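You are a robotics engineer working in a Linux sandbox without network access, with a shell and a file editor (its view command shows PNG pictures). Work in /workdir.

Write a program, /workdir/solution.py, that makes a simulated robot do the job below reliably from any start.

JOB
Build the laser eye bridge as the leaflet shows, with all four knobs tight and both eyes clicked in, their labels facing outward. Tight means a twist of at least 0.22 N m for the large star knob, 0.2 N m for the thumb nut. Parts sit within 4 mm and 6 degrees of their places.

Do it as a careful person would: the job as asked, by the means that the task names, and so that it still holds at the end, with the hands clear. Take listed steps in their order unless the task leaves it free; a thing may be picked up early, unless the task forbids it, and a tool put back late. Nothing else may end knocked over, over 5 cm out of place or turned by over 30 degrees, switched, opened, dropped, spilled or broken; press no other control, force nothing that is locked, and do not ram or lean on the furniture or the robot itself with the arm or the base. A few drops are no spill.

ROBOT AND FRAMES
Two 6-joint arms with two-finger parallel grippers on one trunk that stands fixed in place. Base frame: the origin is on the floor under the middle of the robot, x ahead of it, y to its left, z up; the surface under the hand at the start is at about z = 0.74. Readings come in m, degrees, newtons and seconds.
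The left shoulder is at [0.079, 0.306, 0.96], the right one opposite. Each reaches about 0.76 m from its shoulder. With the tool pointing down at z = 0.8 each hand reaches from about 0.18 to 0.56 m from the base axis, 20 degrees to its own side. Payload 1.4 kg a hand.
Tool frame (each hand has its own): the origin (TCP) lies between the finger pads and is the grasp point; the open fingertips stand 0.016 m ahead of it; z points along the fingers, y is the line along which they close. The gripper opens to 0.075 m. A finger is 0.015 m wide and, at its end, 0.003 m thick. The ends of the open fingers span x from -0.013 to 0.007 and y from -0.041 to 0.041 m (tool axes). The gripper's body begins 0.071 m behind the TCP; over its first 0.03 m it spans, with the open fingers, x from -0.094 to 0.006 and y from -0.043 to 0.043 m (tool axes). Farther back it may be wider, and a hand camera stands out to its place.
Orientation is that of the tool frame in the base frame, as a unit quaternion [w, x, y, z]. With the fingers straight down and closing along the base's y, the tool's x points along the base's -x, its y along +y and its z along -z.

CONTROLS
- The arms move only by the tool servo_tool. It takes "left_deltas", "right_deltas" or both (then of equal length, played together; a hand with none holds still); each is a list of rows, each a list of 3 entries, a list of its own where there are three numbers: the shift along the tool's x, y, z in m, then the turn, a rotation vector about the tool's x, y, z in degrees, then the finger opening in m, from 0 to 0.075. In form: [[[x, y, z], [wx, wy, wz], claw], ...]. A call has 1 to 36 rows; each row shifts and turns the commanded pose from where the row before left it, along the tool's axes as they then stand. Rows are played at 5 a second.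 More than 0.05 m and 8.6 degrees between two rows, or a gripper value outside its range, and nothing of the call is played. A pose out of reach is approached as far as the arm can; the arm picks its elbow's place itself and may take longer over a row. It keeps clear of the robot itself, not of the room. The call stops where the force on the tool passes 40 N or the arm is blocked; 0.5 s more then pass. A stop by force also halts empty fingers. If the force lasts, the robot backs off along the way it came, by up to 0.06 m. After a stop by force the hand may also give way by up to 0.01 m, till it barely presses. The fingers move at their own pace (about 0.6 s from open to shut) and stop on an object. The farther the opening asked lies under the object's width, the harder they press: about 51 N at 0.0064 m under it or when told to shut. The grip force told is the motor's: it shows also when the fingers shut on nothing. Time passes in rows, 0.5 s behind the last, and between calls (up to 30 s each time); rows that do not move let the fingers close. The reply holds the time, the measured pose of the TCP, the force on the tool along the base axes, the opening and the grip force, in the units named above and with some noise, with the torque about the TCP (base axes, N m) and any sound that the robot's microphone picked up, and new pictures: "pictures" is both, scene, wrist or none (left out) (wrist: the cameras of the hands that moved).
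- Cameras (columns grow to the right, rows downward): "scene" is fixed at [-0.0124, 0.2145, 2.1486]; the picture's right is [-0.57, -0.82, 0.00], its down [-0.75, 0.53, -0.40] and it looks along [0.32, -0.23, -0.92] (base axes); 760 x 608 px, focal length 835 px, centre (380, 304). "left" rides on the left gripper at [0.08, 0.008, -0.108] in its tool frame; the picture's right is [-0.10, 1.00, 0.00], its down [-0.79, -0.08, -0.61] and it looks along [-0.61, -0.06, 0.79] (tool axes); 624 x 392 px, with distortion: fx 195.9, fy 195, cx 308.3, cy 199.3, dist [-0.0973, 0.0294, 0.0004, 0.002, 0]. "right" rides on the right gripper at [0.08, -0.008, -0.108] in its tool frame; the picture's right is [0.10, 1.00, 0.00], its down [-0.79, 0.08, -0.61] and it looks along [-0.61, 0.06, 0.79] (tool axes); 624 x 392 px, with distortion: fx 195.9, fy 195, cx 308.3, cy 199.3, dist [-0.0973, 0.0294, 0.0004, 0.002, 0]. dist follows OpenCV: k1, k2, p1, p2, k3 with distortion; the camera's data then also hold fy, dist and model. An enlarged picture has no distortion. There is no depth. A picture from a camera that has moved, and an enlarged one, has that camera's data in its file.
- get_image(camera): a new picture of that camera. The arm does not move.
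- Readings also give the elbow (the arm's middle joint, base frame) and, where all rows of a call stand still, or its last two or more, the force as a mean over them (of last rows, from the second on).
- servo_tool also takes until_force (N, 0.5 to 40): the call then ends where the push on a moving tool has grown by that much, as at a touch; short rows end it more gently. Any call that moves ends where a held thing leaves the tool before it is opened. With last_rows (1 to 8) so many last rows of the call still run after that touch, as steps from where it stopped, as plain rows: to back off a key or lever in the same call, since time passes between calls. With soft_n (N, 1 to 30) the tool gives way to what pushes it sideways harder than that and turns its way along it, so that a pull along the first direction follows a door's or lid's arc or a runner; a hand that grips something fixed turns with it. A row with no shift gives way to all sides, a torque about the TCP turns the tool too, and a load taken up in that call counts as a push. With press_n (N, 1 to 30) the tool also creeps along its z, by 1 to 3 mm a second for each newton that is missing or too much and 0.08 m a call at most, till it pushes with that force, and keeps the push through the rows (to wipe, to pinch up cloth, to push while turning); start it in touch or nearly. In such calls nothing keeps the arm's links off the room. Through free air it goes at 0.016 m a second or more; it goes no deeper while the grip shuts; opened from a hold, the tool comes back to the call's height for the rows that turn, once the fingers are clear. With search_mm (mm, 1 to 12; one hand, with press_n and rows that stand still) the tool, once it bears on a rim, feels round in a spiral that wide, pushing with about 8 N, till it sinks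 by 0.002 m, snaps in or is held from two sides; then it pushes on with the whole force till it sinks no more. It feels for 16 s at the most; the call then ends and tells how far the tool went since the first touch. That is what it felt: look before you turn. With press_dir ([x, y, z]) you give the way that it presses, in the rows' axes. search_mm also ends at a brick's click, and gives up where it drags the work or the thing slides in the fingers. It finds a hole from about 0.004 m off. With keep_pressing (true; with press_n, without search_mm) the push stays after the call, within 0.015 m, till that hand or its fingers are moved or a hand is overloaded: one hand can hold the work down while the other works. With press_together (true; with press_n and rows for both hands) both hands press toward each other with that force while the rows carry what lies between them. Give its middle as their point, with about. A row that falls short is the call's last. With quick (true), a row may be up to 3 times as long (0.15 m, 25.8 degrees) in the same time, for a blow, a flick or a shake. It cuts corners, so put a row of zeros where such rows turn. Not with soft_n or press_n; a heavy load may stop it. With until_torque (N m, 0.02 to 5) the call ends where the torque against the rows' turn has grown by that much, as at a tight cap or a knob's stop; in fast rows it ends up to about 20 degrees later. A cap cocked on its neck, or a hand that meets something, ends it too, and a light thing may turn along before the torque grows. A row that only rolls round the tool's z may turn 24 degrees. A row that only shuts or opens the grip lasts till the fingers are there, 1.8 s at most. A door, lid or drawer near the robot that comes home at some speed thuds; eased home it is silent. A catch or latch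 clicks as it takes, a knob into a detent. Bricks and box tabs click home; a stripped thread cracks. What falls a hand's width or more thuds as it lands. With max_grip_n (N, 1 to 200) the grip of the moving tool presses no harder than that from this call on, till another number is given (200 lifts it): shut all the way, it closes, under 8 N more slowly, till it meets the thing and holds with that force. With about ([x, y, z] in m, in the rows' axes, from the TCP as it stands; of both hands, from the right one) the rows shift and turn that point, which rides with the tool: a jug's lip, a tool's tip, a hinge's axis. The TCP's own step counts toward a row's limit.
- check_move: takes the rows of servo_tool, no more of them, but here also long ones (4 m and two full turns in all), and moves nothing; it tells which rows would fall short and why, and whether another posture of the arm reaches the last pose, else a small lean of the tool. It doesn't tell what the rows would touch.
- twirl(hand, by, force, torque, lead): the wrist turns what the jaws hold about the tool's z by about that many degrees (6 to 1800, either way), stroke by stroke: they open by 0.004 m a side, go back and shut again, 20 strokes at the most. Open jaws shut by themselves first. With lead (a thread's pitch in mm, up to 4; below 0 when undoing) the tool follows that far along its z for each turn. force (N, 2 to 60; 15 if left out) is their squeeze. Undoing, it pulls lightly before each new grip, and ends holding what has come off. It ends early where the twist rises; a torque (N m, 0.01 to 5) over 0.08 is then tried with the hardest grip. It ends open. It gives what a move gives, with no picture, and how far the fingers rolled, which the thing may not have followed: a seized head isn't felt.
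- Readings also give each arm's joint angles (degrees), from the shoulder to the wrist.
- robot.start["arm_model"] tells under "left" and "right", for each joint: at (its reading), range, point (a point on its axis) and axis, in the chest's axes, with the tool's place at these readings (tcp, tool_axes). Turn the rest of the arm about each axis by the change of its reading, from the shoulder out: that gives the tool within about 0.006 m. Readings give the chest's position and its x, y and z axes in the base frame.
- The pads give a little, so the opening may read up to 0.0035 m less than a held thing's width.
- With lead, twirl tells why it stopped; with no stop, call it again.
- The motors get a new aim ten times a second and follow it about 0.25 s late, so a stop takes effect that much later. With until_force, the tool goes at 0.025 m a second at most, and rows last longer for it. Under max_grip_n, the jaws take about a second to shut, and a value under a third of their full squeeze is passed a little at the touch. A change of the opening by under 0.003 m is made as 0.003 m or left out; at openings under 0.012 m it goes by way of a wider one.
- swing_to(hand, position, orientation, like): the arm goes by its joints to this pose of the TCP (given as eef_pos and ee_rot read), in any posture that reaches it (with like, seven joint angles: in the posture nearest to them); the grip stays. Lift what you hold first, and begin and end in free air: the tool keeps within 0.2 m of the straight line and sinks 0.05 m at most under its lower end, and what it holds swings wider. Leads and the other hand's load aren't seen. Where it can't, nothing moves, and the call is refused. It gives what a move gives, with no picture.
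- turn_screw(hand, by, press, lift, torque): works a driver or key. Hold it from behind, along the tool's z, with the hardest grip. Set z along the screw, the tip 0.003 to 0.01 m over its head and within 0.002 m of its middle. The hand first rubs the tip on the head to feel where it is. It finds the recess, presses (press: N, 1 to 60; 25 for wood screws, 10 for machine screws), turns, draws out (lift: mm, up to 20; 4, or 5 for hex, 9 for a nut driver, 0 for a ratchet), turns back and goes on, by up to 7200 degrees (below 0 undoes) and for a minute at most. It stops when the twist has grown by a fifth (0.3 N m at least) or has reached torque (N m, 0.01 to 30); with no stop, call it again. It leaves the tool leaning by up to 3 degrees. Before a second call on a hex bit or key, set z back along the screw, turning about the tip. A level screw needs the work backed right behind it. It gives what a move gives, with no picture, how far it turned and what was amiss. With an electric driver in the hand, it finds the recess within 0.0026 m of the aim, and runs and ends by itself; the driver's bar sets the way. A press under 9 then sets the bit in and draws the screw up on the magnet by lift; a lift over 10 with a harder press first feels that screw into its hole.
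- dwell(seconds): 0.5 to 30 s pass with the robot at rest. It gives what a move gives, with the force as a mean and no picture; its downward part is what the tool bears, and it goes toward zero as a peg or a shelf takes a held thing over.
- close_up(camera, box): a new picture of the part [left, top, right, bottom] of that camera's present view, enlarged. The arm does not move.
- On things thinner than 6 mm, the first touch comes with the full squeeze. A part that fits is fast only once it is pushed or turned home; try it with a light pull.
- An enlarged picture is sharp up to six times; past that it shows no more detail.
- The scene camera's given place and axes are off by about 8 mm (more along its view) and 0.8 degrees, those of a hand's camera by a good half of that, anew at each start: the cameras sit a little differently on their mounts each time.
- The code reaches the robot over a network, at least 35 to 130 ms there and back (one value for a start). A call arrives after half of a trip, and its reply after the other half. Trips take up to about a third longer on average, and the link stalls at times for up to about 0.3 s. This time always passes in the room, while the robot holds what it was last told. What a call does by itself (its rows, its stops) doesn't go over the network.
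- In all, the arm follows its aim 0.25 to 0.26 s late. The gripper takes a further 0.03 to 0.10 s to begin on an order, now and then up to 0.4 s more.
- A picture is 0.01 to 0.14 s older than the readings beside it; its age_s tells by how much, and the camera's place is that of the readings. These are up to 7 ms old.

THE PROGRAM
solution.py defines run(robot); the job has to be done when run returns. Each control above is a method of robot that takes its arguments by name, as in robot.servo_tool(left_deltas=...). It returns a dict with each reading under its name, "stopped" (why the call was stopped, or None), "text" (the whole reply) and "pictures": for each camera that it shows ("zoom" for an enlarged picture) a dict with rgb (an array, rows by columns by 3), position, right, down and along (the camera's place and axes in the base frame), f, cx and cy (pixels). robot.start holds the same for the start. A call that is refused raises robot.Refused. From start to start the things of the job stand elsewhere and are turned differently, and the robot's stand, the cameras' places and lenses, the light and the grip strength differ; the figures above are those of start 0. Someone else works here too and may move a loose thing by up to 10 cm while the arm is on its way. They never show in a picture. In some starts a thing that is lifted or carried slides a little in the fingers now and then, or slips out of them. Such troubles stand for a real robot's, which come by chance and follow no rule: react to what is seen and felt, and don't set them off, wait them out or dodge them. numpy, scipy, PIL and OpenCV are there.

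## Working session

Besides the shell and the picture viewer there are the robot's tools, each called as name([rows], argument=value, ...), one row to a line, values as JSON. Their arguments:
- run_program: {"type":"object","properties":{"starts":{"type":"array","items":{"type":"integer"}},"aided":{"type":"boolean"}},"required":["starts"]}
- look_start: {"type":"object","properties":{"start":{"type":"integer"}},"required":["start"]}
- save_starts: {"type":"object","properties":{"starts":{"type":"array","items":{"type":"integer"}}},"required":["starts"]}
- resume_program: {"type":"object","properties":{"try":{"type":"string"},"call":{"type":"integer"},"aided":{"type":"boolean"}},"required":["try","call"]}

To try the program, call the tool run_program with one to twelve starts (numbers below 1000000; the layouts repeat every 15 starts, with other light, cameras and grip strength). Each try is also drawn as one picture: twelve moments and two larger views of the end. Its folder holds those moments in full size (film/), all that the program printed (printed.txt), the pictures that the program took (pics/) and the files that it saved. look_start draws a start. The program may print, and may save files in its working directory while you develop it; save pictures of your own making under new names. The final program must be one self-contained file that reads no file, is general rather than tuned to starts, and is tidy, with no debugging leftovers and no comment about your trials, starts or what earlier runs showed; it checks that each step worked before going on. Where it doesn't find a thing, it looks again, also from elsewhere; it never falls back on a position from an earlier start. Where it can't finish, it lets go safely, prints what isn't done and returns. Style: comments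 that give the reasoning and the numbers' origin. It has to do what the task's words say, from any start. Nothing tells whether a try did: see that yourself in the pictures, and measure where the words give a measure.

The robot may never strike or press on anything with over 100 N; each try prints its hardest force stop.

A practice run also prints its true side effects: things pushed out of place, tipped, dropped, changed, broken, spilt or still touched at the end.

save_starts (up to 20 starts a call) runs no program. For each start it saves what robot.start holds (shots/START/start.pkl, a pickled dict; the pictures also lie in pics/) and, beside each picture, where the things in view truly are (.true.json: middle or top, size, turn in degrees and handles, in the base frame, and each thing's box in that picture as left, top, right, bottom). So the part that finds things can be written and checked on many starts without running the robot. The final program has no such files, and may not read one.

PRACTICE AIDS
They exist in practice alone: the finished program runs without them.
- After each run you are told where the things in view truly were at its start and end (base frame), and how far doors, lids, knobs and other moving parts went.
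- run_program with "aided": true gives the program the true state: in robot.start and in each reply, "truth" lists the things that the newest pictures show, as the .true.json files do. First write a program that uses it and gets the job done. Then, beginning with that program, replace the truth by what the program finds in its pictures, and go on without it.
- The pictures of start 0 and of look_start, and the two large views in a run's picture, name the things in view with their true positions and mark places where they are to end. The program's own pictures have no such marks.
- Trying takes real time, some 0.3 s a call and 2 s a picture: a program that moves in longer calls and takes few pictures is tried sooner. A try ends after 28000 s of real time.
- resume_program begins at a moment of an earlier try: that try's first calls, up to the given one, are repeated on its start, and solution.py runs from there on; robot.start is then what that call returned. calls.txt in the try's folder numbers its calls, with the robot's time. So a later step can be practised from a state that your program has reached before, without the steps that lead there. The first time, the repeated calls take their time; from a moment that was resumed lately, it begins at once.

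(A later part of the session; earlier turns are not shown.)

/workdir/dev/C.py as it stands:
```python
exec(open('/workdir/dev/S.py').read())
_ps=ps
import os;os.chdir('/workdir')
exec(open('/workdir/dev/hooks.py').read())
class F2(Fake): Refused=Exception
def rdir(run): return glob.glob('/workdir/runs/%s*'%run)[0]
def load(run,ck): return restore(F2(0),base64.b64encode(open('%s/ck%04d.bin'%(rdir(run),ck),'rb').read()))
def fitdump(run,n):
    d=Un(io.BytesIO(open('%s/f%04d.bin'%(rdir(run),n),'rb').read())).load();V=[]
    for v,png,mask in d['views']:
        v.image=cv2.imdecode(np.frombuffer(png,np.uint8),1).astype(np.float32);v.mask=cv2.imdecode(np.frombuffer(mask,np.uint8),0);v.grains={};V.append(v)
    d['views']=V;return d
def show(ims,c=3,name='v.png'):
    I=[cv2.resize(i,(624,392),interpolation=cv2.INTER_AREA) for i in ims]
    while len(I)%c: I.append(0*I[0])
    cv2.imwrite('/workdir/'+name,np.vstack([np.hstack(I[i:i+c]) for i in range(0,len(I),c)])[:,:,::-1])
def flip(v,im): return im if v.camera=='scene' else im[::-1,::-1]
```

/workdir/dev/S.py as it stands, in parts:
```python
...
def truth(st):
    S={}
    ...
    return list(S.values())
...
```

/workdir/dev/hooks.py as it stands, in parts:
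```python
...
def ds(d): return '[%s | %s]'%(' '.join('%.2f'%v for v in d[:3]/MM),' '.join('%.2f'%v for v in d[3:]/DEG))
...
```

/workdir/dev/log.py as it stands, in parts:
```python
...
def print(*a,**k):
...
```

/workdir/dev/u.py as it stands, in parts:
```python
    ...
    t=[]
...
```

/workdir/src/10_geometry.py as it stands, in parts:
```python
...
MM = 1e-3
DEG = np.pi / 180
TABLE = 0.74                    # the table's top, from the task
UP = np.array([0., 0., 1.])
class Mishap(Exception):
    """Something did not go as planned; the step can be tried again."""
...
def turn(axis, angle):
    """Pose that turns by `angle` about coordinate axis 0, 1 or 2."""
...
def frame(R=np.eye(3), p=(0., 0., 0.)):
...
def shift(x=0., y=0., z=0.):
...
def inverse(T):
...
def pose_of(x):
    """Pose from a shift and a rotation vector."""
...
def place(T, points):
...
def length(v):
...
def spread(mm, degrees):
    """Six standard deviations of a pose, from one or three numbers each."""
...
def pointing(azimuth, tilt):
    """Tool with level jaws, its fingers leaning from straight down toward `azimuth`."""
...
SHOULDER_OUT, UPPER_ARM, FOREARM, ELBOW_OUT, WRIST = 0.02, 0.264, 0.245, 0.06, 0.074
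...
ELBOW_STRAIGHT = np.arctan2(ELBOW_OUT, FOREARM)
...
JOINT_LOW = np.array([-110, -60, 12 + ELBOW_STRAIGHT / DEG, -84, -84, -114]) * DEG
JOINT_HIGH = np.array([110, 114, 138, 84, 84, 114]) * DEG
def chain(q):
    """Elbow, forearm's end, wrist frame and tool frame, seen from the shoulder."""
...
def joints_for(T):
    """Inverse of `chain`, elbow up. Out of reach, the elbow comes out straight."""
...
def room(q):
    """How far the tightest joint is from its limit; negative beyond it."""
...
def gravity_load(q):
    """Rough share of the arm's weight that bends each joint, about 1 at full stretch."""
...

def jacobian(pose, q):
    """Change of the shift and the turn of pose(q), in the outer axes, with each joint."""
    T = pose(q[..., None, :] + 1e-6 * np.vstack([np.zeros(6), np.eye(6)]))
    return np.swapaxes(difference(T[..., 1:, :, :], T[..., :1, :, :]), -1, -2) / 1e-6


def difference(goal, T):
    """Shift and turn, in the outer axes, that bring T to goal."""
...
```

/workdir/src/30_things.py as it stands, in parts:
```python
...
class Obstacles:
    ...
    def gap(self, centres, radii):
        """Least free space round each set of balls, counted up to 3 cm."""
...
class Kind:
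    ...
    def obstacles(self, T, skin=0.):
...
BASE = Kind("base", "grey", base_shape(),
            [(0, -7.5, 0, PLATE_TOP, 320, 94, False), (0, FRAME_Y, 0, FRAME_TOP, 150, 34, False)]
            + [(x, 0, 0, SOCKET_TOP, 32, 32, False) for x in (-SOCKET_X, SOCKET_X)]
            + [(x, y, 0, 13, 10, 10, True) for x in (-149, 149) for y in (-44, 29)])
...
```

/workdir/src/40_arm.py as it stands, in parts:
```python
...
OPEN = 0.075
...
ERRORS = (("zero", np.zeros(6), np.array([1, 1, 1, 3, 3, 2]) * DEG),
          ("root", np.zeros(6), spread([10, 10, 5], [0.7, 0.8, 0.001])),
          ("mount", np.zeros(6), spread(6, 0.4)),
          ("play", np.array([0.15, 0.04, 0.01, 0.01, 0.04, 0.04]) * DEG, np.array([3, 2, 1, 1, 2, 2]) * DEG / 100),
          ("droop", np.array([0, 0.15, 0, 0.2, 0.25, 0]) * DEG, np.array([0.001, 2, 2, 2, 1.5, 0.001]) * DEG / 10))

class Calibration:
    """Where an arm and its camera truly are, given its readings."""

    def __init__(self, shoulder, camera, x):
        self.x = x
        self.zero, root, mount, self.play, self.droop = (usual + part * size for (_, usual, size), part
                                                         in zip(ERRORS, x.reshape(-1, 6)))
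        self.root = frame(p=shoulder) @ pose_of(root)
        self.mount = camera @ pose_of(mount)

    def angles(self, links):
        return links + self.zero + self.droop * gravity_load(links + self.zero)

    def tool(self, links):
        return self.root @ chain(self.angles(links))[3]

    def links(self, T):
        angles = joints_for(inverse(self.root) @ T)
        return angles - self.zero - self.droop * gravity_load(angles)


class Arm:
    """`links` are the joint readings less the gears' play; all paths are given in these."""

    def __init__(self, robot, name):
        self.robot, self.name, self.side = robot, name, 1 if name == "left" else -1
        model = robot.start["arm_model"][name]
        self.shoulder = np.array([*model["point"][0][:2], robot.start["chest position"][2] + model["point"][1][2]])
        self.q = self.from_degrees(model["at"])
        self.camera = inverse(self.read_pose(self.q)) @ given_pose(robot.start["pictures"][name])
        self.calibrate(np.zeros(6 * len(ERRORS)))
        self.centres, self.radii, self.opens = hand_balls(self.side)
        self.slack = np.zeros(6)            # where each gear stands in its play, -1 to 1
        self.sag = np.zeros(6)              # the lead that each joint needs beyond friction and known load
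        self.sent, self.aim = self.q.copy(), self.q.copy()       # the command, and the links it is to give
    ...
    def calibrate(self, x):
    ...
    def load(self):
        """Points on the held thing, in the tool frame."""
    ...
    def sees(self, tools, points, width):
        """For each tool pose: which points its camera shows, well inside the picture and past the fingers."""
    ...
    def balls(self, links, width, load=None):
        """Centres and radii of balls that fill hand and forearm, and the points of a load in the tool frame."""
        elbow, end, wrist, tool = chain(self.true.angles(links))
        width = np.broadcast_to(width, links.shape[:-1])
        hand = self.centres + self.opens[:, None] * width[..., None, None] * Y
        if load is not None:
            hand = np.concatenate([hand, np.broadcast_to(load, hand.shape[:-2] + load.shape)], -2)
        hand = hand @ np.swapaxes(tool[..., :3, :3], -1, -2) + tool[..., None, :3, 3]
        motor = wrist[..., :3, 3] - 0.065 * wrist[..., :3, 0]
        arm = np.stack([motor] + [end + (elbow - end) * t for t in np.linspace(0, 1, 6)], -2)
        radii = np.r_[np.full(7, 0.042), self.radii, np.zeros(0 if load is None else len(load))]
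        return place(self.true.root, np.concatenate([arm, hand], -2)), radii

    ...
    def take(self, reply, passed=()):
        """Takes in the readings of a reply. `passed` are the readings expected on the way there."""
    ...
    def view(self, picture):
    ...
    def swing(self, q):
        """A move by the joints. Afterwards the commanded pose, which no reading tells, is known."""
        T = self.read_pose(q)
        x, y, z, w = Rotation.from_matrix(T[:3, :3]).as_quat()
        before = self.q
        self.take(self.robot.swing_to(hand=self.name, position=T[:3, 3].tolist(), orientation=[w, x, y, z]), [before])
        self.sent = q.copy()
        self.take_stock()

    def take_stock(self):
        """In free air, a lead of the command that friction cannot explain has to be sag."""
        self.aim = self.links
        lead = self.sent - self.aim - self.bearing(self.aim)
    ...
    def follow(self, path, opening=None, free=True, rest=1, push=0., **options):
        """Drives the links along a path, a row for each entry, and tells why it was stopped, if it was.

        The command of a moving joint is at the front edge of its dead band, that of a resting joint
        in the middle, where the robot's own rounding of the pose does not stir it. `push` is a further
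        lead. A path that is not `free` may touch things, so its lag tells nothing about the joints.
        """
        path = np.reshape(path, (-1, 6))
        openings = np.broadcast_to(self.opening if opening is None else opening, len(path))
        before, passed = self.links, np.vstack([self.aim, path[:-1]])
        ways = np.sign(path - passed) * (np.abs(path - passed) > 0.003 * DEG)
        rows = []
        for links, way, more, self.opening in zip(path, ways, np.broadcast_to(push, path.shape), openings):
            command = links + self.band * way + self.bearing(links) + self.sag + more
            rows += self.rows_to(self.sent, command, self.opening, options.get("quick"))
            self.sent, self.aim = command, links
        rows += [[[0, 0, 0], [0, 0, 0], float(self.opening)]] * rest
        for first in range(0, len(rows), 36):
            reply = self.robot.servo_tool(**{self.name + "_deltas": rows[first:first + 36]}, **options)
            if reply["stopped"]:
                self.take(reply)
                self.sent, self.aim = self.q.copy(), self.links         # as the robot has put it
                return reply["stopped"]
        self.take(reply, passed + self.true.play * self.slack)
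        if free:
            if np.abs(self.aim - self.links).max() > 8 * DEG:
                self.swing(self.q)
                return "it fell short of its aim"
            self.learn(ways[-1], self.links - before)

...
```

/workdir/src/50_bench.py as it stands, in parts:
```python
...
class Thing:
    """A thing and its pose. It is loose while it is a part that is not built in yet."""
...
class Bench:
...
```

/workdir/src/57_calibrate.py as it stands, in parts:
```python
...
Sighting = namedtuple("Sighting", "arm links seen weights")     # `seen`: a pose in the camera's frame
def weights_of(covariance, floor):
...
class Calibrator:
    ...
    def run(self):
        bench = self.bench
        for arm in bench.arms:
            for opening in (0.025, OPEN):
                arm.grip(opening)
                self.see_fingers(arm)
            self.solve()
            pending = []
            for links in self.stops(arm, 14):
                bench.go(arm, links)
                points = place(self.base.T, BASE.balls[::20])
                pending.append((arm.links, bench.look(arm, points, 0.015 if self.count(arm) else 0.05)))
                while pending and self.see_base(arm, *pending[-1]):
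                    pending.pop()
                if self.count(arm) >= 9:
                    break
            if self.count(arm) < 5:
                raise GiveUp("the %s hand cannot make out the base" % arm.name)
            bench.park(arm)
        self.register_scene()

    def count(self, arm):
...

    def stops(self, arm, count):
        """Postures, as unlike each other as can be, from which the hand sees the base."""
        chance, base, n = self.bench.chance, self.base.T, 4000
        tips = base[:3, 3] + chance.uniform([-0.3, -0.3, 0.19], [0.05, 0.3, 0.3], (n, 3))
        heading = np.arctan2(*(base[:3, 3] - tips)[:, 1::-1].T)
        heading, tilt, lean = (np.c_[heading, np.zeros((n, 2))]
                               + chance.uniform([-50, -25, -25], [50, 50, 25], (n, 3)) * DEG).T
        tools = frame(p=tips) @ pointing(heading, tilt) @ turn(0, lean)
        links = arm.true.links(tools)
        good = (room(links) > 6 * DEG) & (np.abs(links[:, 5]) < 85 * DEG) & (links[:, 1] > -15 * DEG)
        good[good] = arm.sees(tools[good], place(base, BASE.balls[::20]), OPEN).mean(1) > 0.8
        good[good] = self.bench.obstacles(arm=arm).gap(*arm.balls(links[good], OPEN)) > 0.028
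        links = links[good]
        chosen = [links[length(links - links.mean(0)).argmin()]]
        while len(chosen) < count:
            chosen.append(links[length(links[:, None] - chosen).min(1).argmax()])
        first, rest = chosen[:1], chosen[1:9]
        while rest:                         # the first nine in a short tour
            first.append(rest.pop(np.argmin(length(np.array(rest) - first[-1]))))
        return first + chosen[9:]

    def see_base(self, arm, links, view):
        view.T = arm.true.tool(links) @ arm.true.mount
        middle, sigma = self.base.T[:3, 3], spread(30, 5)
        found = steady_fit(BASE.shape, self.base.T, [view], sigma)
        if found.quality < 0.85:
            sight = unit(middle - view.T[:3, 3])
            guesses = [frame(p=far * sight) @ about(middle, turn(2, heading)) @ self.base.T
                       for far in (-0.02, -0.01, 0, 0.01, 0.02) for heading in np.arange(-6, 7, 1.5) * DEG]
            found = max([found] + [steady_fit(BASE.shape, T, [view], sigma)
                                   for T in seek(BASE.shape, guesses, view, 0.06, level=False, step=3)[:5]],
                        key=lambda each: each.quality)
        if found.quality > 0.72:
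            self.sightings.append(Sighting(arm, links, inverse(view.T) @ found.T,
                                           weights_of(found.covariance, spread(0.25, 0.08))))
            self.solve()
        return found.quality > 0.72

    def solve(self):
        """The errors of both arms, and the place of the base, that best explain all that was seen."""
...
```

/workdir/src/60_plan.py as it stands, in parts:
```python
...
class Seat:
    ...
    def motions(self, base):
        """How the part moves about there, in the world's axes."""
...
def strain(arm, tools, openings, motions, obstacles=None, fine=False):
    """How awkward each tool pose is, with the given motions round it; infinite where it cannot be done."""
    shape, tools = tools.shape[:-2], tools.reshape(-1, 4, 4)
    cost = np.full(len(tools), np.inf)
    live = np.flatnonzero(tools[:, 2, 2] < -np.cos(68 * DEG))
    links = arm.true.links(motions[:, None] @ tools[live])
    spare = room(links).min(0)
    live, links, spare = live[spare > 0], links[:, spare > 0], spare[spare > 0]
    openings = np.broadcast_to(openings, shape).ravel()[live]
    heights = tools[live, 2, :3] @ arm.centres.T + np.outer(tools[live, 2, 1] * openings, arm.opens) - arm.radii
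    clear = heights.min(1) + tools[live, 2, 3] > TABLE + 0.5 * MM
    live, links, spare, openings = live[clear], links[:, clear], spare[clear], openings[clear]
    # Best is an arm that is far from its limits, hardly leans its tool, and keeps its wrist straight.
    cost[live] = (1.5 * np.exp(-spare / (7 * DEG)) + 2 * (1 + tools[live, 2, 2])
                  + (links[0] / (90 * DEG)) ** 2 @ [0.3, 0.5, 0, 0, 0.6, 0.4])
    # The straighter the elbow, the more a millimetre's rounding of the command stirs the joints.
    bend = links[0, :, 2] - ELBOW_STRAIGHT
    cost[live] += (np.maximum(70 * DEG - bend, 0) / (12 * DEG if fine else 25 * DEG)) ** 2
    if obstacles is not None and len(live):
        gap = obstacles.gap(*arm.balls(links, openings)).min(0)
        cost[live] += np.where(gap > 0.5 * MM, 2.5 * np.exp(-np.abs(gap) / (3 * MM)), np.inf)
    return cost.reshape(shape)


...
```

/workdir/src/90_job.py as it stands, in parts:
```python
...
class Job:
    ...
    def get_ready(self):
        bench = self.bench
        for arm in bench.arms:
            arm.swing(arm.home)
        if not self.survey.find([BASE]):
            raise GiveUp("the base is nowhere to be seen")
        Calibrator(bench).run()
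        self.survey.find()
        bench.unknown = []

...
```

View /workdir/leaf.png

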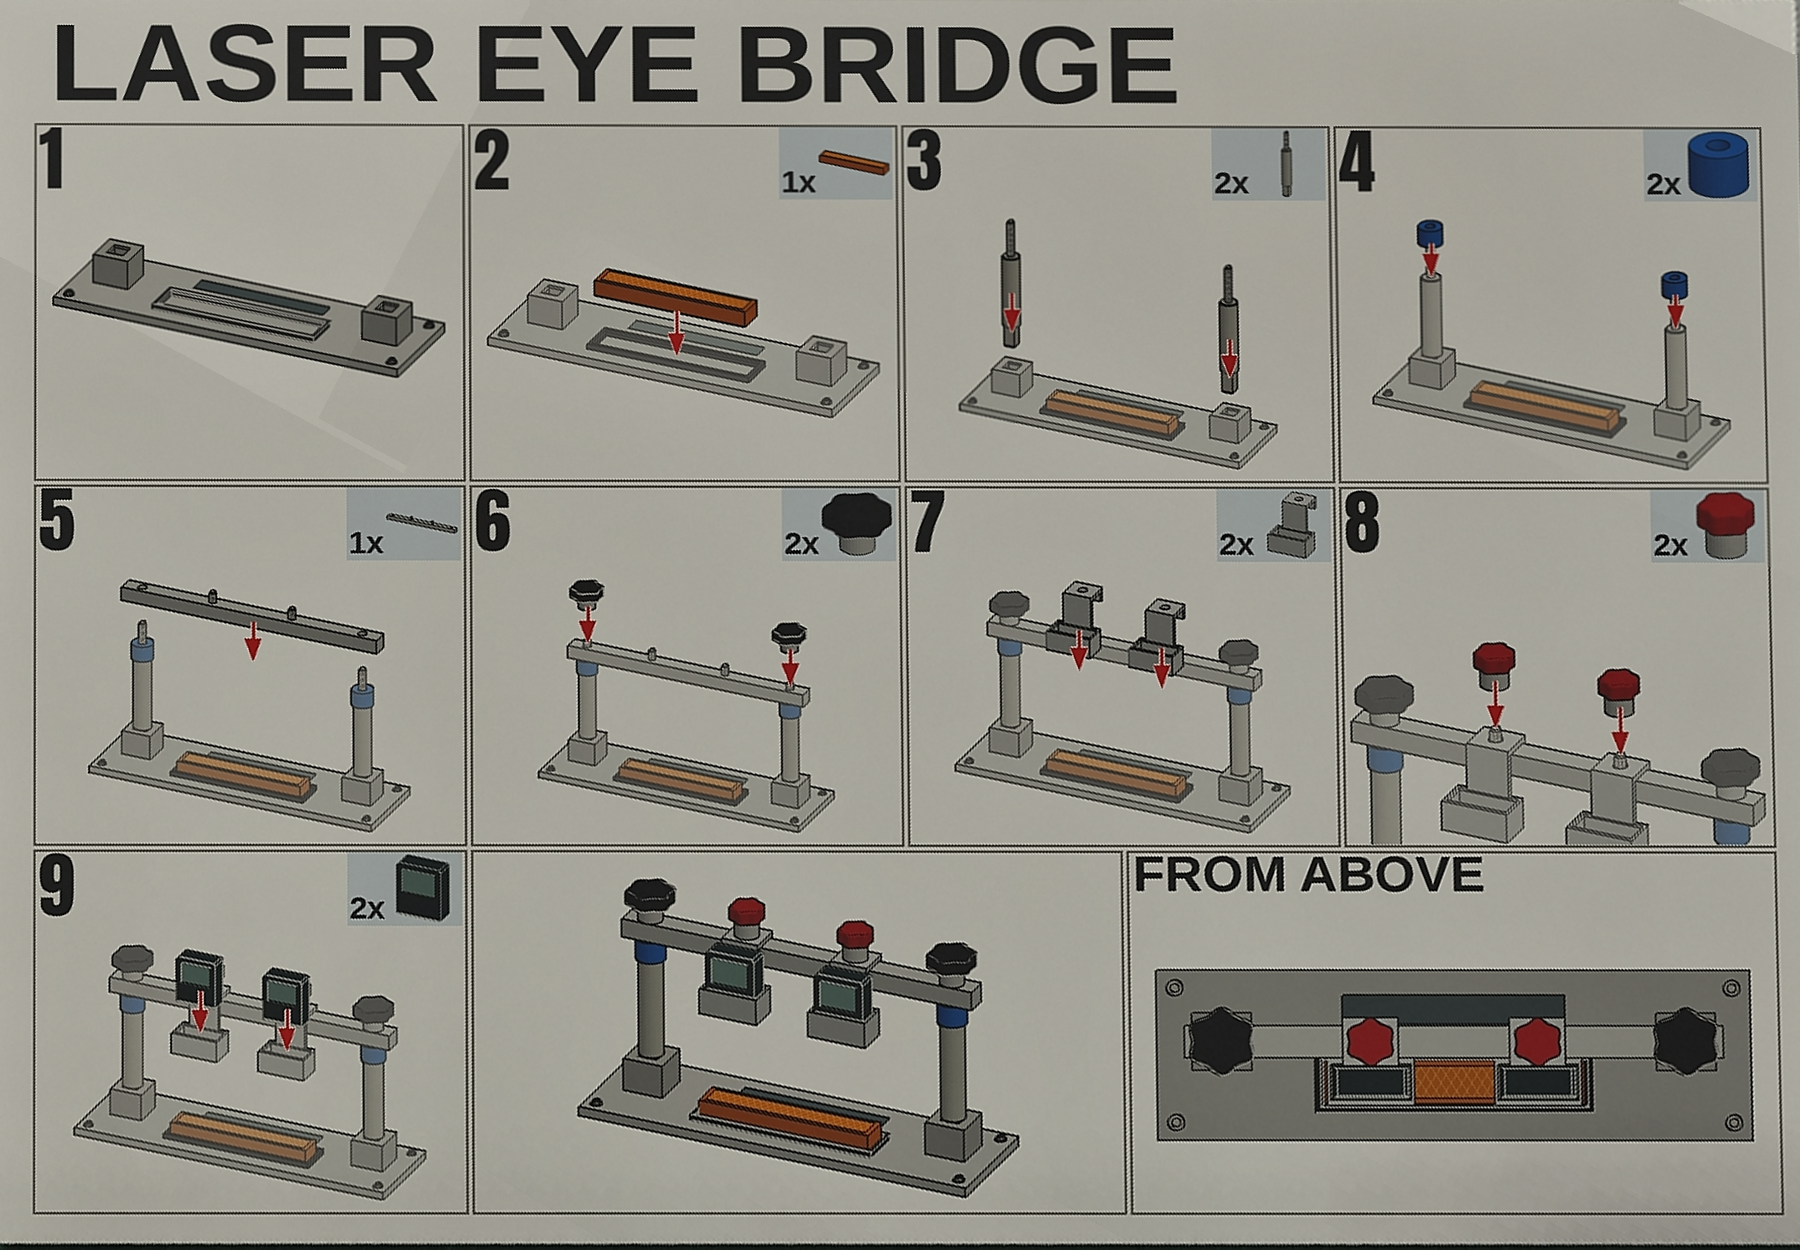

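```bash
cd /workdir && cp -r src src_ctx8 && python - <<'EOF'
import re
def sub(f,a,b,n=1):
    s=open(f).read(); assert s.count(a)>=1,(f,a); open(f,'w').write(s.replace(a,b) if n==0 else s.replace(a,b,n))
sub('src/10_geometry.py','''def jacobian(pose, q):''','''def levers(q):
    """The tool's place, and for each joint the shift and the turn that it gives the tool."""
    elbow, end, wrist, tool = chain(q)
    level, tip = wrist[..., :3, 1], tool[..., :3, 3]
    axes = np.stack([UP + 0 * level, level, level, level, wrist[..., :3, 0], tool[..., :3, 2]], -2)
    hinges = np.stack([0 * end, SHOULDER_OUT * np.cross(level, UP), elbow, end] + [wrist[..., :3, 3]] * 2, -2)
    return tip, np.concatenate([np.cross(axes, tip[..., None, :] - hinges), axes], -1)


def jacobian(pose, q):''')
s=open('src/40_arm.py').read()
a=s.index('class Calibration:');b=s.index('class Arm:')
s=s[:a]+'''class Calibration:
    """Where an arm and its camera truly are, given its readings.

    Besides an offset of each joint, the whole arm seems shifted and tilted at its root. Seen against
    the base, that error fades as the arm stretches, as if no joint gave more than 8 degrees to it.
    """

    def __init__(self, shoulder, camera, x):
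        self.x, self.shoulder = x, frame(p=shoulder)
        self.zero, self.root, mount, self.play, self.droop = (usual + part * size for (_, usual, size), part
                                                              in zip(ERRORS, x.reshape(-1, 6)))
        self.mount = camera @ pose_of(mount)

    def angles(self, links):
        q = links + self.zero
        q = q + self.droop * gravity_load(q)
        tip, J = levers(q)
        error = np.concatenate([self.root[:3] + np.cross(self.root[3:], tip), self.root[3:] + 0 * tip], -1)
        more = np.linalg.solve(J @ np.swapaxes(J, -1, -2) + 2e-4 * np.eye(6), J @ error[..., None])[..., 0]
        return q + more / np.maximum(np.abs(more).max(-1, keepdims=True) / (8 * DEG), 1)

    def tool(self, links):
        return self.shoulder @ chain(self.angles(links))[3]

    def links(self, T, rounds=4):
        """The inverse of `tool`. Each round leaves about a tenth of the error."""
        angles = joints_for(inverse(self.shoulder) @ T)
        links, reached = angles - self.zero, angles[..., 2] > ELBOW_STRAIGHT + DEG
        for _ in range(rounds):
            links[reached] += angles[reached] - self.angles(links[reached])
        return links


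'''+s[b:]
s=s.replace('("root", np.zeros(6), spread([10, 10, 5], [0.7, 0.8, 0.001]))','("root", np.zeros(6), spread([10, 10, 5], 0.7))')
s=s.replace('return place(self.true.root, np.concatenate([arm, hand], -2)), radii','return self.shoulder + np.concatenate([arm, hand], -2), radii')
s=s.replace('''        before = self.q
        self.take(self.robot.swing_to(hand=self.name, position=T[:3, 3].tolist(), orientation=[w, x, y, z]), [before])
        self.sent = q.copy()
        self.take_stock()
''','''        before = self.q
        try:
            reply = self.robot.swing_to(hand=self.name, position=T[:3, 3].tolist(), orientation=[w, x, y, z])
        except self.robot.Refused as refusal:
            raise Mishap("the %s hand cannot swing: %s" % (self.name, refusal))
        self.take(reply, [before])
        self.sent, self.aim = q.copy(), self.links
''')
s=s.replace('''                self.sent, self.aim = self.q.copy(), self.links         # as the robot has put it
                return''','''                self.sent, self.aim = self.q.copy(), self.links
                self.swing(self.q)
                return''')
open('src/40_arm.py','w').write(s)
sub('src/60_plan.py','''    links = arm.true.links(motions[:, None] @ tools[live])
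    spare = room(links).min(0)
    live, links, spare = live[spare > 0], links[:, spare > 0], spare[spare > 0]
    openings = np.broadcast_to(openings, shape).ravel()[live]
    heights = tools[live, 2, :3] @ arm.centres.T + np.outer(tools[live, 2, 1] * openings, arm.opens) - arm.radii
    clear = heights.min(1) + tools[live, 2, 3] > TABLE + 0.5 * MM
    live, links, spare, openings = live[clear], links[:, clear], spare[clear], openings[clear]
''','''    live = live[room(arm.true.links(tools[live], 0)) > -8 * DEG]
    openings = np.broadcast_to(openings, shape).ravel()
    heights = tools[live, 2, :3] @ arm.centres.T + np.outer(tools[live, 2, 1] * openings[live], arm.opens) - arm.radii
    live = live[heights.min(1) + tools[live, 2, 3] > TABLE + 0.5 * MM]
    links = arm.true.links(motions[:, None] @ tools[live], 1 if obstacles is None else 2)
    spare = room(links).min(0)
    live, links, spare = live[spare > 0], links[:, spare > 0], spare[spare > 0]
    openings = openings[live]
''')
sub('src/90_job.py','''            arm.swing(arm.home)
''','''            arm.swing(arm.home)
            arm.take_stock()
''')
EOF
cat dev/S.py; cat > dev/t23.py <<'EOF'
exec(open('/workdir/dev/C.py').read())
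for run,ck,side,src in (('030_start2',68,1,'031_start2'),('030_start2',68,0,'030_start2'),('030_start7',None,0,'030_start7')):
    ck=int(sorted(glob.glob(rdir(run)+'/ck*.bin'))[0][-8:-4])
    arm=load(run,ck).bench.arms[side];arm.calibrate(arm.true.x)
    P=[p for p in pickle.load(open(rdir(src)+'/P.pkl','rb')) if p[0]==arm.name]
    L=np.array([p[1] for p in P]);d=difference(np.array([p[2] for p in P]),arm.true.tool(L)@arm.true.mount)
    for l,e in zip(L,d): print((l/DEG).round(),ds(e))
    q=np.random.uniform(JOINT_LOW,JOINT_HIGH,(20000,6));t=time.time();T=arm.true.tool(q);t1=time.time()
    for r in (1,2,4):
        e=length(difference(arm.true.tool(arm.true.links(T,r)),T)[:,:3]);print(r,np.percentile(e,[50,99,100])/MM)
    print(t1-t,arm.true.links(T[0])-q[0])
EOF
python dev/t23.py
```

```text
import glob,sys,pickle,time,json
for f in sorted(glob.glob('/workdir/src/*.py')): exec(compile(open(f).read(),f,'exec'))
sys.path.insert(0,'/workdir/dev')
from u import sheet
np.set_printoptions(suppress=True,precision=2,linewidth=200)
def draw(v,items,scale=1,others=(),col=(255,255,0),im=None):
    if im is None: im=cv2.resize(v.image.astype(np.uint8),None,fx=scale,fy=scale,interpolation=cv2.INTER_CUBIC)
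    for sh,T in items:
        for p in outline(sh,T,v,others,3.5).pixels: cv2.circle(im,tuple(np.round(((p+.5)*scale-.5)*16).astype(int).tolist()),8,col,-1,cv2.LINE_AA,4)
    return im
def shot(st): return pickle.load(open('/workdir/shots/%d/start.pkl'%st,'rb'))
def truth(st):
    S={}
    for f in glob.glob('/workdir/shots/%d/pics/*.true.json'%st):
        J=json.load(open(f));J=J if isinstance(J,list) else J.get('things',J)
        for t in J: S[(t['name'],tuple(t['centre']))]=t
    return list(S.values())
class Fake:
    def __init__(s,st): s.start=shot(st)
def pic(run,n):
    f=glob.glob('/workdir/runs/%s*/pics/%03d_*.png'%(run,n))[0];d=json.load(open(f[:-4]+'.json'));d['rgb']=cv2.imread(f)[:,:,::-1].copy()
    return View(d,'x',given_pose(d))
def bundle(build,par,free,obs,reach=(6,4,3,2,2,1.5,1.5)):
    "obs: [views,T,others,sigma]"
    for L in reach:
        sh=build(**par);shs=[build(**{**par,k:par[k]+.01}) for k in free];n=len(free);H=np.eye(n)*1.;g=np.zeros(n);R=[]
        for ob in obs:
            views,T,oth,sg=ob;T=ob[1]=fit(sh,T,views,sg,(L,L),oth).T;Js=[];rs=[];ws=[]
            for v in views:
                o=outline(sh,T,v,oth,3)
                if len(o.points)<5: continue
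                off,q=nearest_edges(v,o,L);pr=lambda P,T=T:((v.project(place(T,P))[0]-o.pixels)*o.normals).sum(1)
                A,B=sh.table[:,:3],sh.table[:,3:6];t=np.clip(((o.points[:,None]-A)*(B-A)).sum(2)/((B-A)**2).sum(1),0,1)
                k=length(A+t[...,None]*(B-A)-o.points[:,None]).argmin(1);t=t[np.arange(len(k)),k][:,None]
                J=[pr(s.table[k,:3]*(1-t)+s.table[k,3:6]*t)/.01 for s in shs]+[pr(o.points,T@pose_of(1e-5*e))/1e-5 for e in np.eye(6)]
                Js.append(np.array(J).T);rs.append(off);ws.append(q*o.weight/(1+(off/(L/2.5))**2)**2);R.append(off[q>.3])
            J=np.vstack(Js);r=np.concatenate(rs);w=np.concatenate(ws);A=J.T@(J*w[:,None]);b=J.T@(w*r)
            A[n:,n:]+=np.diag(sg**-2.);K=A[:n,n:]@np.linalg.inv(A[n:,n:]);H+=A[:n,:n]-K@A[n:,:n];g+=b[:n]-K@b[n:]
        d=np.linalg.solve(H,g)
        for k,a in zip(free,d): par[k]=round(float(par[k]+a),3)
    print('med %.3f'%np.median(np.abs(np.concatenate(R))),' '.join('%s=%.2f(%.2f)'%(k,par[k],s) for k,s in zip(free,np.sqrt(np.diag(np.linalg.inv(H)))*.4)))
def ps(T): return '(%s | %s)'%(' '.join('%.1f'%v for v in T[:3,3]/MM),' '.join('%.1f'%v for v in Rotation.from_matrix(T[:3,:3]).as_euler('ZYX')/DEG))
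[35. 20. 90. 50. -0.  0.] [-0.80 -0.59 0.46 | 0.01 -0.28 0.04]
[35. 30. 70. 65. -0. -0.] [-0.59 0.84 1.95 | -0.18 -0.22 0.10]
[35. 38. 55. 72. -0. -0.] [-0.49 1.54 2.16 | -0.16 -0.17 -0.01]
[35. 44. 44. 76.  0.  0.] [-0.52 1.34 2.31 | -0.24 -0.06 -0.10]
[35. 48. 38. 79.  0.  0.] [-3.67 3.09 1.96 | -0.27 0.16 0.12]
[34. 54. 31. 80.  0. -0.] [-4.26 3.44 0.78 | -0.21 0.44 0.04]
[34. 57. 26. 82.  0. -0.] [-5.48 5.72 -0.10 | -0.32 0.40 0.45]
[17. 60. 24. 82.  0.  0.] [-5.79 6.52 -2.00 | -0.16 0.49 0.47]
[17. 50. 43. 74. -0.  0.] [-5.70 3.34 0.26 | 0.12 0.31 0.30]
[17. 49. 41. 59.  0.  0.] [-6.13 2.55 0.25 | 0.08 0.27 0.19]
[17. 39. 62. 64. -0. -0.] [-1.33 0.74 1.44 | 0.04 -0.14 0.12]
[49. 54. 30. 75.  0.  0.] [-3.80 2.96 1.47 | -0.05 0.15 0.14]
[50. 45. 47. 69.  0.  0.] [0.11 0.89 1.12 | -0.07 -0.15 0.28]
[17. 63. 28. 67.  0. -0.] [-5.92 6.43 -2.96 | -0.15 0.42 0.55]
[18. 54. 46. 56. -0.  0.] [-5.98 4.68 -0.53 | 0.15 0.31 0.48]
[17. 50. 53. 49.  0.  0.] [-3.07 1.43 -0.15 | 0.07 0.04 0.16]
1 [ 1.07  4.82 14.45]
2 [0.06 0.87 6.66]
4 [0.   0.06 4.1 ]
0.0535581111907959 [-3.13  0.22  0.02  0.34  2.05 -3.17]
[-34.  20.  90.  50.  -0.  -0.] [-0.88 -0.10 0.29 | 0.06 -0.24 0.07]
[-34.  30.  70.  65.   0.   0.] [-1.15 -0.49 1.08 | 0.14 -0.22 0.10]
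[-34.  38.  54.  73.  -0.   0.] [-1.18 -0.74 1.39 | 0.20 -0.21 0.17]
[-34.  44.  45.  76.   0.  -0.] [-1.01 -0.73 1.58 | 0.20 -0.20 0.13]
[-34.  48.  37.  79.  -0.   0.] [-0.85 -0.77 1.50 | 0.15 -0.25 0.09]
[-34.  53.  32.  80.   0.  -0.] [-1.17 -0.68 1.70 | 0.17 -0.24 0.10]
[-34.  59.  21.  84.  -0.  -0.] [-3.69 1.47 2.15 | 0.19 -0.45 0.05]
[-16.  57.  29.  79.   0.   0.] [-1.05 1.07 1.66 | 0.07 -0.30 0.18]
[-16.  50.  42.  74.   0.   0.] [-0.97 -0.06 1.48 | 0.07 -0.32 0.07]
[-16.  50.  41.  60.  -0.  -0.] [-1.03 -0.44 1.44 | 0.02 -0.36 -0.03]
[-16.  40.  61.  64.   0.  -0.] [-0.81 0.21 0.93 | 0.02 -0.25 0.07]
[-49.  54.  31.  75.   0.   0.] [-1.84 0.52 0.49 | 0.02 -0.44 -0.06]
[-49.  45.  45.  70.   0.   0.] [-0.72 0.05 0.49 | -0.02 -0.26 0.04]
1 [0.47 3.87 7.65]
2 [0.02 0.85 4.28]
4 [0.   0.06 3.12]
0.0575101375579834 [ 0. -0.  0. -0.  0.  0.]
[-39.  20.  90.  50.  -0.  -0.] [-0.36 0.67 -0.28 | -0.05 -0.13 0.01]
[-39.  30.  70.  65.   0.  -0.] [-0.51 0.37 0.02 | 0.03 -0.20 -0.00]
[-39.  38.  55.  72.   0.   0.] [-0.27 0.73 -0.16 | -0.01 -0.18 0.01]
[-39.  44.  45.  76.   0.  -0.] [-0.28 0.63 0.34 | 0.03 -0.12 0.13]
[-39.  47.  39.  79.   0.   0.] [0.23 0.98 0.45 | 0.05 -0.09 0.11]
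[-39.  54.  30.  80.  -0.  -0.] [-0.40 1.19 0.37 | 0.06 -0.08 0.22]
[-39.  56.  28.  81.   0.   0.] [-1.06 0.62 0.60 | 0.06 -0.14 0.05]
[-21.  58.  26.  81.  -0.  -0.] [-3.34 2.16 -1.37 | 0.03 0.02 0.29]
[-21.  50.  40.  75.   0.   0.] [-1.40 0.28 0.12 | 0.06 -0.22 0.03]
[-21.  50.  39.  60.  -0.  -0.] [-1.58 0.17 0.46 | 0.06 -0.36 0.01]
[-21.  40.  60.  65.   0.   0.] [-1.50 -0.40 -0.02 | 0.03 -0.27 -0.14]
[-54.  55.  29.  76.  -0.  -0.] [-0.63 -0.02 -0.13 | 0.11 -0.12 0.12]
[-54.  45.  45.  70.  -0.   0.] [-1.14 0.50 -0.84 | -0.04 -0.18 -0.14]
1 [0.16 2.48 7.78]
2 [0.   0.29 4.42]
4 [0.   0.01 1.02]
0.060317277908325195 [ 0. -0.  0. -0. -0.  0.]
```

```bash
cd /workdir && cat > dev/ed.py <<'EOF'
def sub(f,a,b,n=1):
    f='/workdir/'+(f if '/' in f else __import__('glob').glob('/workdir/src/%s*'%f)[0][9:])
    s=open(f).read(); assert s.count(a)>=1,(f,a); assert n==0 or s.count(a)==1,('many',f,a); open(f,'w').write(s.replace(a,b))
def between(f,a,b,new):
    f='/workdir/'+(f if '/' in f else __import__('glob').glob('/workdir/src/%s*'%f)[0][9:])
    s=open(f).read(); i=s.index(a); j=s.index(b,i+1) if b else len(s); open(f,'w').write(s[:i]+new+s[j:])
EOF
python - <<'EOF'
exec(open('/workdir/dev/ed.py').read())
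between('57','    def stops(self','    def see_base','''    def stops(self, arm):
        """Postures, as unlike each other as can be, from which the hand sees the base: a tour of nine
        with the elbow well bent, two with the arm stretched, and some to spare."""
        chance, base, n = self.bench.chance, self.base.T, 8000
        tips = base[:3, 3] + chance.uniform([-0.3, -0.3, 0.19], [0.1, 0.3, 0.36], (n, 3))
        heading = np.arctan2(*(base[:3, 3] - tips - 0.1 * (X * (tips[:, :1] > base[0, 3] - 0.03)) * -1)[:, 1::-1].T)
        heading, tilt, lean = (np.c_[heading, np.zeros((n, 2))]
                               + chance.uniform([-50, -25, -25], [50, 50, 25], (n, 3)) * DEG).T
        tools = frame(p=tips) @ pointing(heading, tilt) @ turn(0, lean)
        links = arm.true.links(tools)
        good = (room(links) > 6 * DEG) & (np.abs(links[:, 5]) < 85 * DEG) & (links[:, 1] > -15 * DEG)
        good[good] = self.bench.obstacles(arm=arm).gap(*arm.balls(links[good], OPEN)) > 0.028
        links, tips = links[good], tips[good]
        shown = arm.sees(tools[good], place(base, BASE.balls[::20]), OPEN).mean(1)

        def assorted(links, count):
            chosen = [links[length(links - links.mean(0)).argmin()]]
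            while len(chosen) < count:
                chosen.append(links[length(links[:, None] - chosen).min(1).argmax()])
            return chosen

        bent = assorted(links[(shown > 0.8) & (links[:, 2] > 55 * DEG) & (tips[:, 2] < TABLE + 0.3)], 14)
        stretched = links[np.argsort((links[:, 2] > 37 * DEG) - shown)[:12]]
        tour, rest = bent[:1], bent[1:9]
        while rest:
            tour.append(rest.pop(np.argmin(length(np.array(rest) - tour[-1]))))
        return tour + assorted(stretched, 3)[1:] + bent[9:]

''')
sub('57','''        heading = np.arctan2(*(base[:3, 3] - tips - 0.1 * (X * (tips[:, :1] > base[0, 3] - 0.03)) * -1)[:, 1::-1].T)
''','''        heading = np.arctan2(*(base[:3, 3] + 0.1 * X - tips)[:, 1::-1].T)
''')
sub('57','self.stops(arm, 14)','self.stops(arm)')
sub('57','self.count(arm) >= 9','self.count(arm) >= 11')
sub('57','''            self.sightings.append(Sighting(arm, links, inverse(view.T) @ found.T,
                                           weights_of(found.covariance, spread(0.25, 0.08))))''','''            floor = spread(0.25, 0.08) if links[2] > 50 * DEG else spread(1, 0.15)     # the model's own error
            self.sightings.append(Sighting(arm, links, inverse(view.T) @ found.T, weights_of(found.covariance, floor)))''')
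EOF
cat > dev/t24.py <<'EOF'
exec(open('/workdir/dev/C.py').read())
for yb in (-0.1,0,0.1):
    b=Bench(F2(0));b.things=[Thing(BASE,shift(0.505,yb,TABLE)@turn(2,-np.pi/2))];c=Calibrator(b);a=b.arms[0]
    t=time.time();S=np.array(c.stops(a));print(time.time()-t);print(np.c_[(S/DEG).round(),a.sees(a.true.tool(S),place(b.things[0].T,BASE.balls[::20]),OPEN).mean(1)][[0,3,6,9,10]])
EOF
python dev/t24.py
```

```text
0.27640819549560547
[[-45.   9.  90.  52.   5.   1.   1.]
 [ -6.   3.  91.  69.  37.  80.   1.]
 [-70.   3. 106.  68. -42. -80.   1.]
 [-17.  13.  81.  74.  26.  18.   1.]
 [-16.  46.  36.  78.  30.  65.   1.]]
0.22439146041870117
[[-37.     7.    93.    64.    -2.    -6.     1.  ]
 [-26.    25.    75.    62.   -18.    67.     0.91]
 [-21.    37.    65.    71.    30.   -64.     0.84]
 [-41.    11.    80.    70.    -3.   -83.     1.  ]
 [-32.    -5.   115.    36.    14.    -1.     1.  ]]
0.23270821571350098
[[-20.    11.    98.    55.    -3.    -4.     1.  ]
 [ -9.   -13.   110.    76.    -6.    63.     0.88]
 [-69.    -6.   102.    75.   -35.   -82.     1.  ]
 [-68.    -0.   113.    53.   -34.   -62.     1.  ]
 [-33.    45.    36.    76.     9.   -66.     1.  ]]
```

```bash
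cd /workdir && python - <<'EOF'
exec(open('/workdir/dev/ed.py').read())
between('57','        chance, base, n =','        def assorted','''        low, high = np.array([[-75, -15, 31, 20, -45, -85], [75, 60, 130, 78, 45, 85]]) * DEG
        links = self.bench.chance.uniform(low, high, (25000, 6))
        tools, base = arm.true.tool(links), self.base.T
        good = ((tools[:, 2, 3] < TABLE + 0.32) & (length((tools - base)[:, :2, 3]) < 0.35)
                & (tools[:, 2, 2] < -np.cos(50 * DEG)))
        good[good] = self.bench.obstacles(arm=arm).gap(*arm.balls(links[good], OPEN)) > 0.028
        links, shown = links[good], arm.sees(tools[good], place(base, BASE.balls[::20]), OPEN).mean(1)

''')
sub('57','''(links[:, 2] > 55 * DEG) & (tips[:, 2] < TABLE + 0.3)], 14)''','''(links[:, 2] > 55 * DEG)], 14)''')
EOF
sed -i 's/\[\[0,3,6,9,10\]\]/[:11 if yb==0 else 11][(0 if yb==0 else 9):]/' dev/t24.py; python dev/t24.py
```

```text
0.8020286560058594
[[-25.    54.    36.    76.    22.   -82.     1.  ]
 [-51.    52.    34.    71.   -33.    38.     0.79]]
0.9467511177062988
[[-36.    15.    90.    58.     6.    -9.     1.  ]
 [ 19.    -5.   121.    58.    32.   -42.     0.81]
 [-39.   -14.   117.    45.    11.   -81.     0.93]
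 [-60.    34.    68.    72.   -35.   -81.     1.  ]
 [  9.    36.    64.    73.    42.   -83.     1.  ]
 [ 14.    34.    64.    62.    37.    42.     0.95]
 [ -1.    -9.   116.    37.    30.    82.     1.  ]
 [-62.    -9.   124.    38.   -32.    48.     1.  ]
 [-69.    28.    82.    73.   -38.    79.     1.  ]
 [-25.    54.    36.    76.    22.   -82.     0.77]
 [  8.    46.    36.    70.    36.    82.     1.  ]]
0.7833938598632812
[[-27.    55.    35.    57.    26.   -67.     0.58]
 [  8.    46.    36.    70.    36.    82.     0.98]]
```

```bash
cd /workdir && python - <<'EOF'
exec(open('/workdir/dev/ed.py').read())
sub('57','chosen.append(links[length(links[:, None] - chosen).min(1).argmax()])','chosen.append(links[length((links[:, None] - chosen) * [1, 1, 1, 1, 1, 0.5]).min(1).argmax()])')
EOF
ls runs | tr '\n' ' '; du -sh runs; df -h /workdir | tail -1; grep -l "fit reflector" runs/*/log.txt; grep -h "fit reflector" runs/019_start0/log.txt | head -5; python - <<'EOF'
exec(open('/workdir/dev/S.py').read())
for st in (0,3):
    for t in truth(st):
        if 'eye' in t['name'] or 'strip' in t['name']: print(st,t)
EOF
```

```text
001_start0 003_start0 004_start0 005_start10 005_start8 006_start0 006_start10 006_start3 007_start0 007_start10 008_start0 009_start0 009_start7 010_start0 011_start0 012_start0 013_start0 014_start0 015_start0 016_start0 017_start0 017_start2 017_start5 018_start10 018_start16 018_start19 018_start2 018_start21 018_start22 018_start3 018_start5 019_start0 019_start2 020_start2 021_start2 022_start2 023_start2 024_start2 025_start2 026_start2 027_start2 028_start2 029_start2 030_start2 030_start7 031_start2 1.3G	runs
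/dev/vda        252G  2.9G   79G   4% /
runs/019_start0/log.txt
runs/019_start2/log.txt
[147 c71 151s]     fit reflector strip q 1.00 n 186 [-0.13 0.07 2.60 | 0.47 -0.10 0.00] pic 1
[148 c73 152s]     fit reflector strip q 1.00 n 171 [0.27 -0.39 0.32 | -0.06 0.04 -0.05] pic 2
[150 c75 153s]     fit reflector strip q 1.00 n 161 [-0.07 -0.10 -0.35 | 0.09 0.05 0.02] pic 3
[153 c78 156s]     fit reflector strip q 1.00 n 101 [-0.76 -0.14 -0.38 | 0.49 0.15 0.16] pic 4
[157 c82 161s]     fit reflector strip q 1.00 n 337 [-0.06 -0.06 -0.56 | -0.83 0.33 -0.02] pic 5
0 {'name': 'reflector strip', 'centre': [0.45, -0.437, 0.748], 'size': [0.14, 0.024, 0.016], 'yaw': -104.0, 'tilt': 0, 'foot_top_z': [0.74, 0.756], 'box': [-90, 211, 27, 232]}
0 {'name': 'laser eye', 'centre': [0.558, -0.557, 0.748], 'size': [0.04, 0.017, 0.05], 'yaw': -10.0, 'tilt': 90, 'foot_top_z': [0.74, 0.757], 'box': [-54, 244, 6, 263]}
0 {'name': 'laser eye', 'centre': [0.414, -0.272, 0.748], 'size': [0.04, 0.017, 0.05], 'yaw': -101.0, 'tilt': 90, 'foot_top_z': [0.74, 0.757], 'box': [7, 192, 58, 215]}
3 {'name': 'reflector strip', 'centre': [0.52, -0.203, 0.748], 'size': [0.14, 0.024, 0.016], 'yaw': 162.0, 'tilt': 0, 'foot_top_z': [0.74, 0.756], 'box': [137, 191, 168, 237]}
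3 {'name': 'laser eye', 'centre': [0.622, -0.456, 0.748], 'size': [0.04, 0.017, 0.05], 'yaw': -18.0, 'tilt': 90, 'foot_top_z': [0.74, 0.757], 'box': [89, 240, 117, 255]}
3 {'name': 'laser eye', 'centre': [0.516, -0.415, 0.748], 'size': [0.04, 0.017, 0.05], 'yaw': 144.0, 'tilt': 90, 'foot_top_z': [0.74, 0.757], 'box': [66, 213, 98, 232]}
```

```bash
cd /workdir && cat > dev/t25.py <<'EOF'
exec(open('/workdir/dev/C.py').read())
ims=[]
for run,n in (('019_start0',1),('019_start0',3),('019_start2',2),('019_start2',5)):
    try:
        v=fitdump(run,n)['views'][0];ims.append(flip(v,v.image.astype(np.uint8)))
    except Exception as e: print(e)
show(ims,2)
EOF
python dev/t25.py; ls runs/004_start0/pics | wc -l; grep -n "eye" dev/t*.py dev/exp*.py dev/m*.py | cut -c1-170 | head
```

```text
342
dev/t10.py:9:        W=np.diag([1,1,1,w,w,w]);A=W@J;G=A.T@np.linalg.inv(A@A.T+lam**2*np.eye(6))@W
dev/t13.py:14:    T=B.T@shift(.125,0,.006+(h-2)*MM)@(shift(-.0021,-.0117,0)@turn(0,0) if h==41 else np.eye(4))
dev/t22.py:13:    T=chain(q[...,None,:]+1e-5*np.vstack([np.zeros(6),np.eye(6)]))[3]
dev/t22.py:21:        Jt=np.swapaxes(J,1,2);d=(Jt@np.linalg.solve(J@Jt+damp**2*np.eye(6),e[...,None]))[...,0]
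dev/t3.py:2:KN={'cross bar':BAR,'bridge post':POST,'height spacer':SPACER,'sensor hanger':HANGER,'reflector strip':STRIP,'large star knob':STAR_KNOB,'thumb nut':THUMB_NUT
dev/exp0.py:4:    q=r[h+'_ee_rot'];T=np.eye(4);T[:3,:3]=Rot.from_quat([q[1],q[2],q[3],q[0]]).as_matrix();T[:3,3]=r[h+'_eef_pos'];return T
dev/exp1.py:4:    o=np.eye(4);o[:3,:3]=T[:3,:3].T;o[:3,3]=-T[:3,:3].T@T[:3,3];return o
dev/exp1.py:6:    q=r[h+'_ee_rot'];T=np.eye(4);T[:3,:3]=Rot.from_quat([q[1],q[2],q[3],q[0]]).as_matrix();T[:3,3]=r[h+'_eef_pos'];return T
dev/exp1.py:41:    T=np.eye(4);T[:3,:3]=tool(az,th,roll);T[:3,3]=np.array(P)-T[:3,:3]@[x,0,z];return T
dev/m11.py:7:I+=go('eye',eye,0,range(155,162,2),[.414,-.272,.7485],['a','b','c'],range(0,180,10),frame(rx(90*D))@frame(p=[0,0,-.025]))[:1]
```

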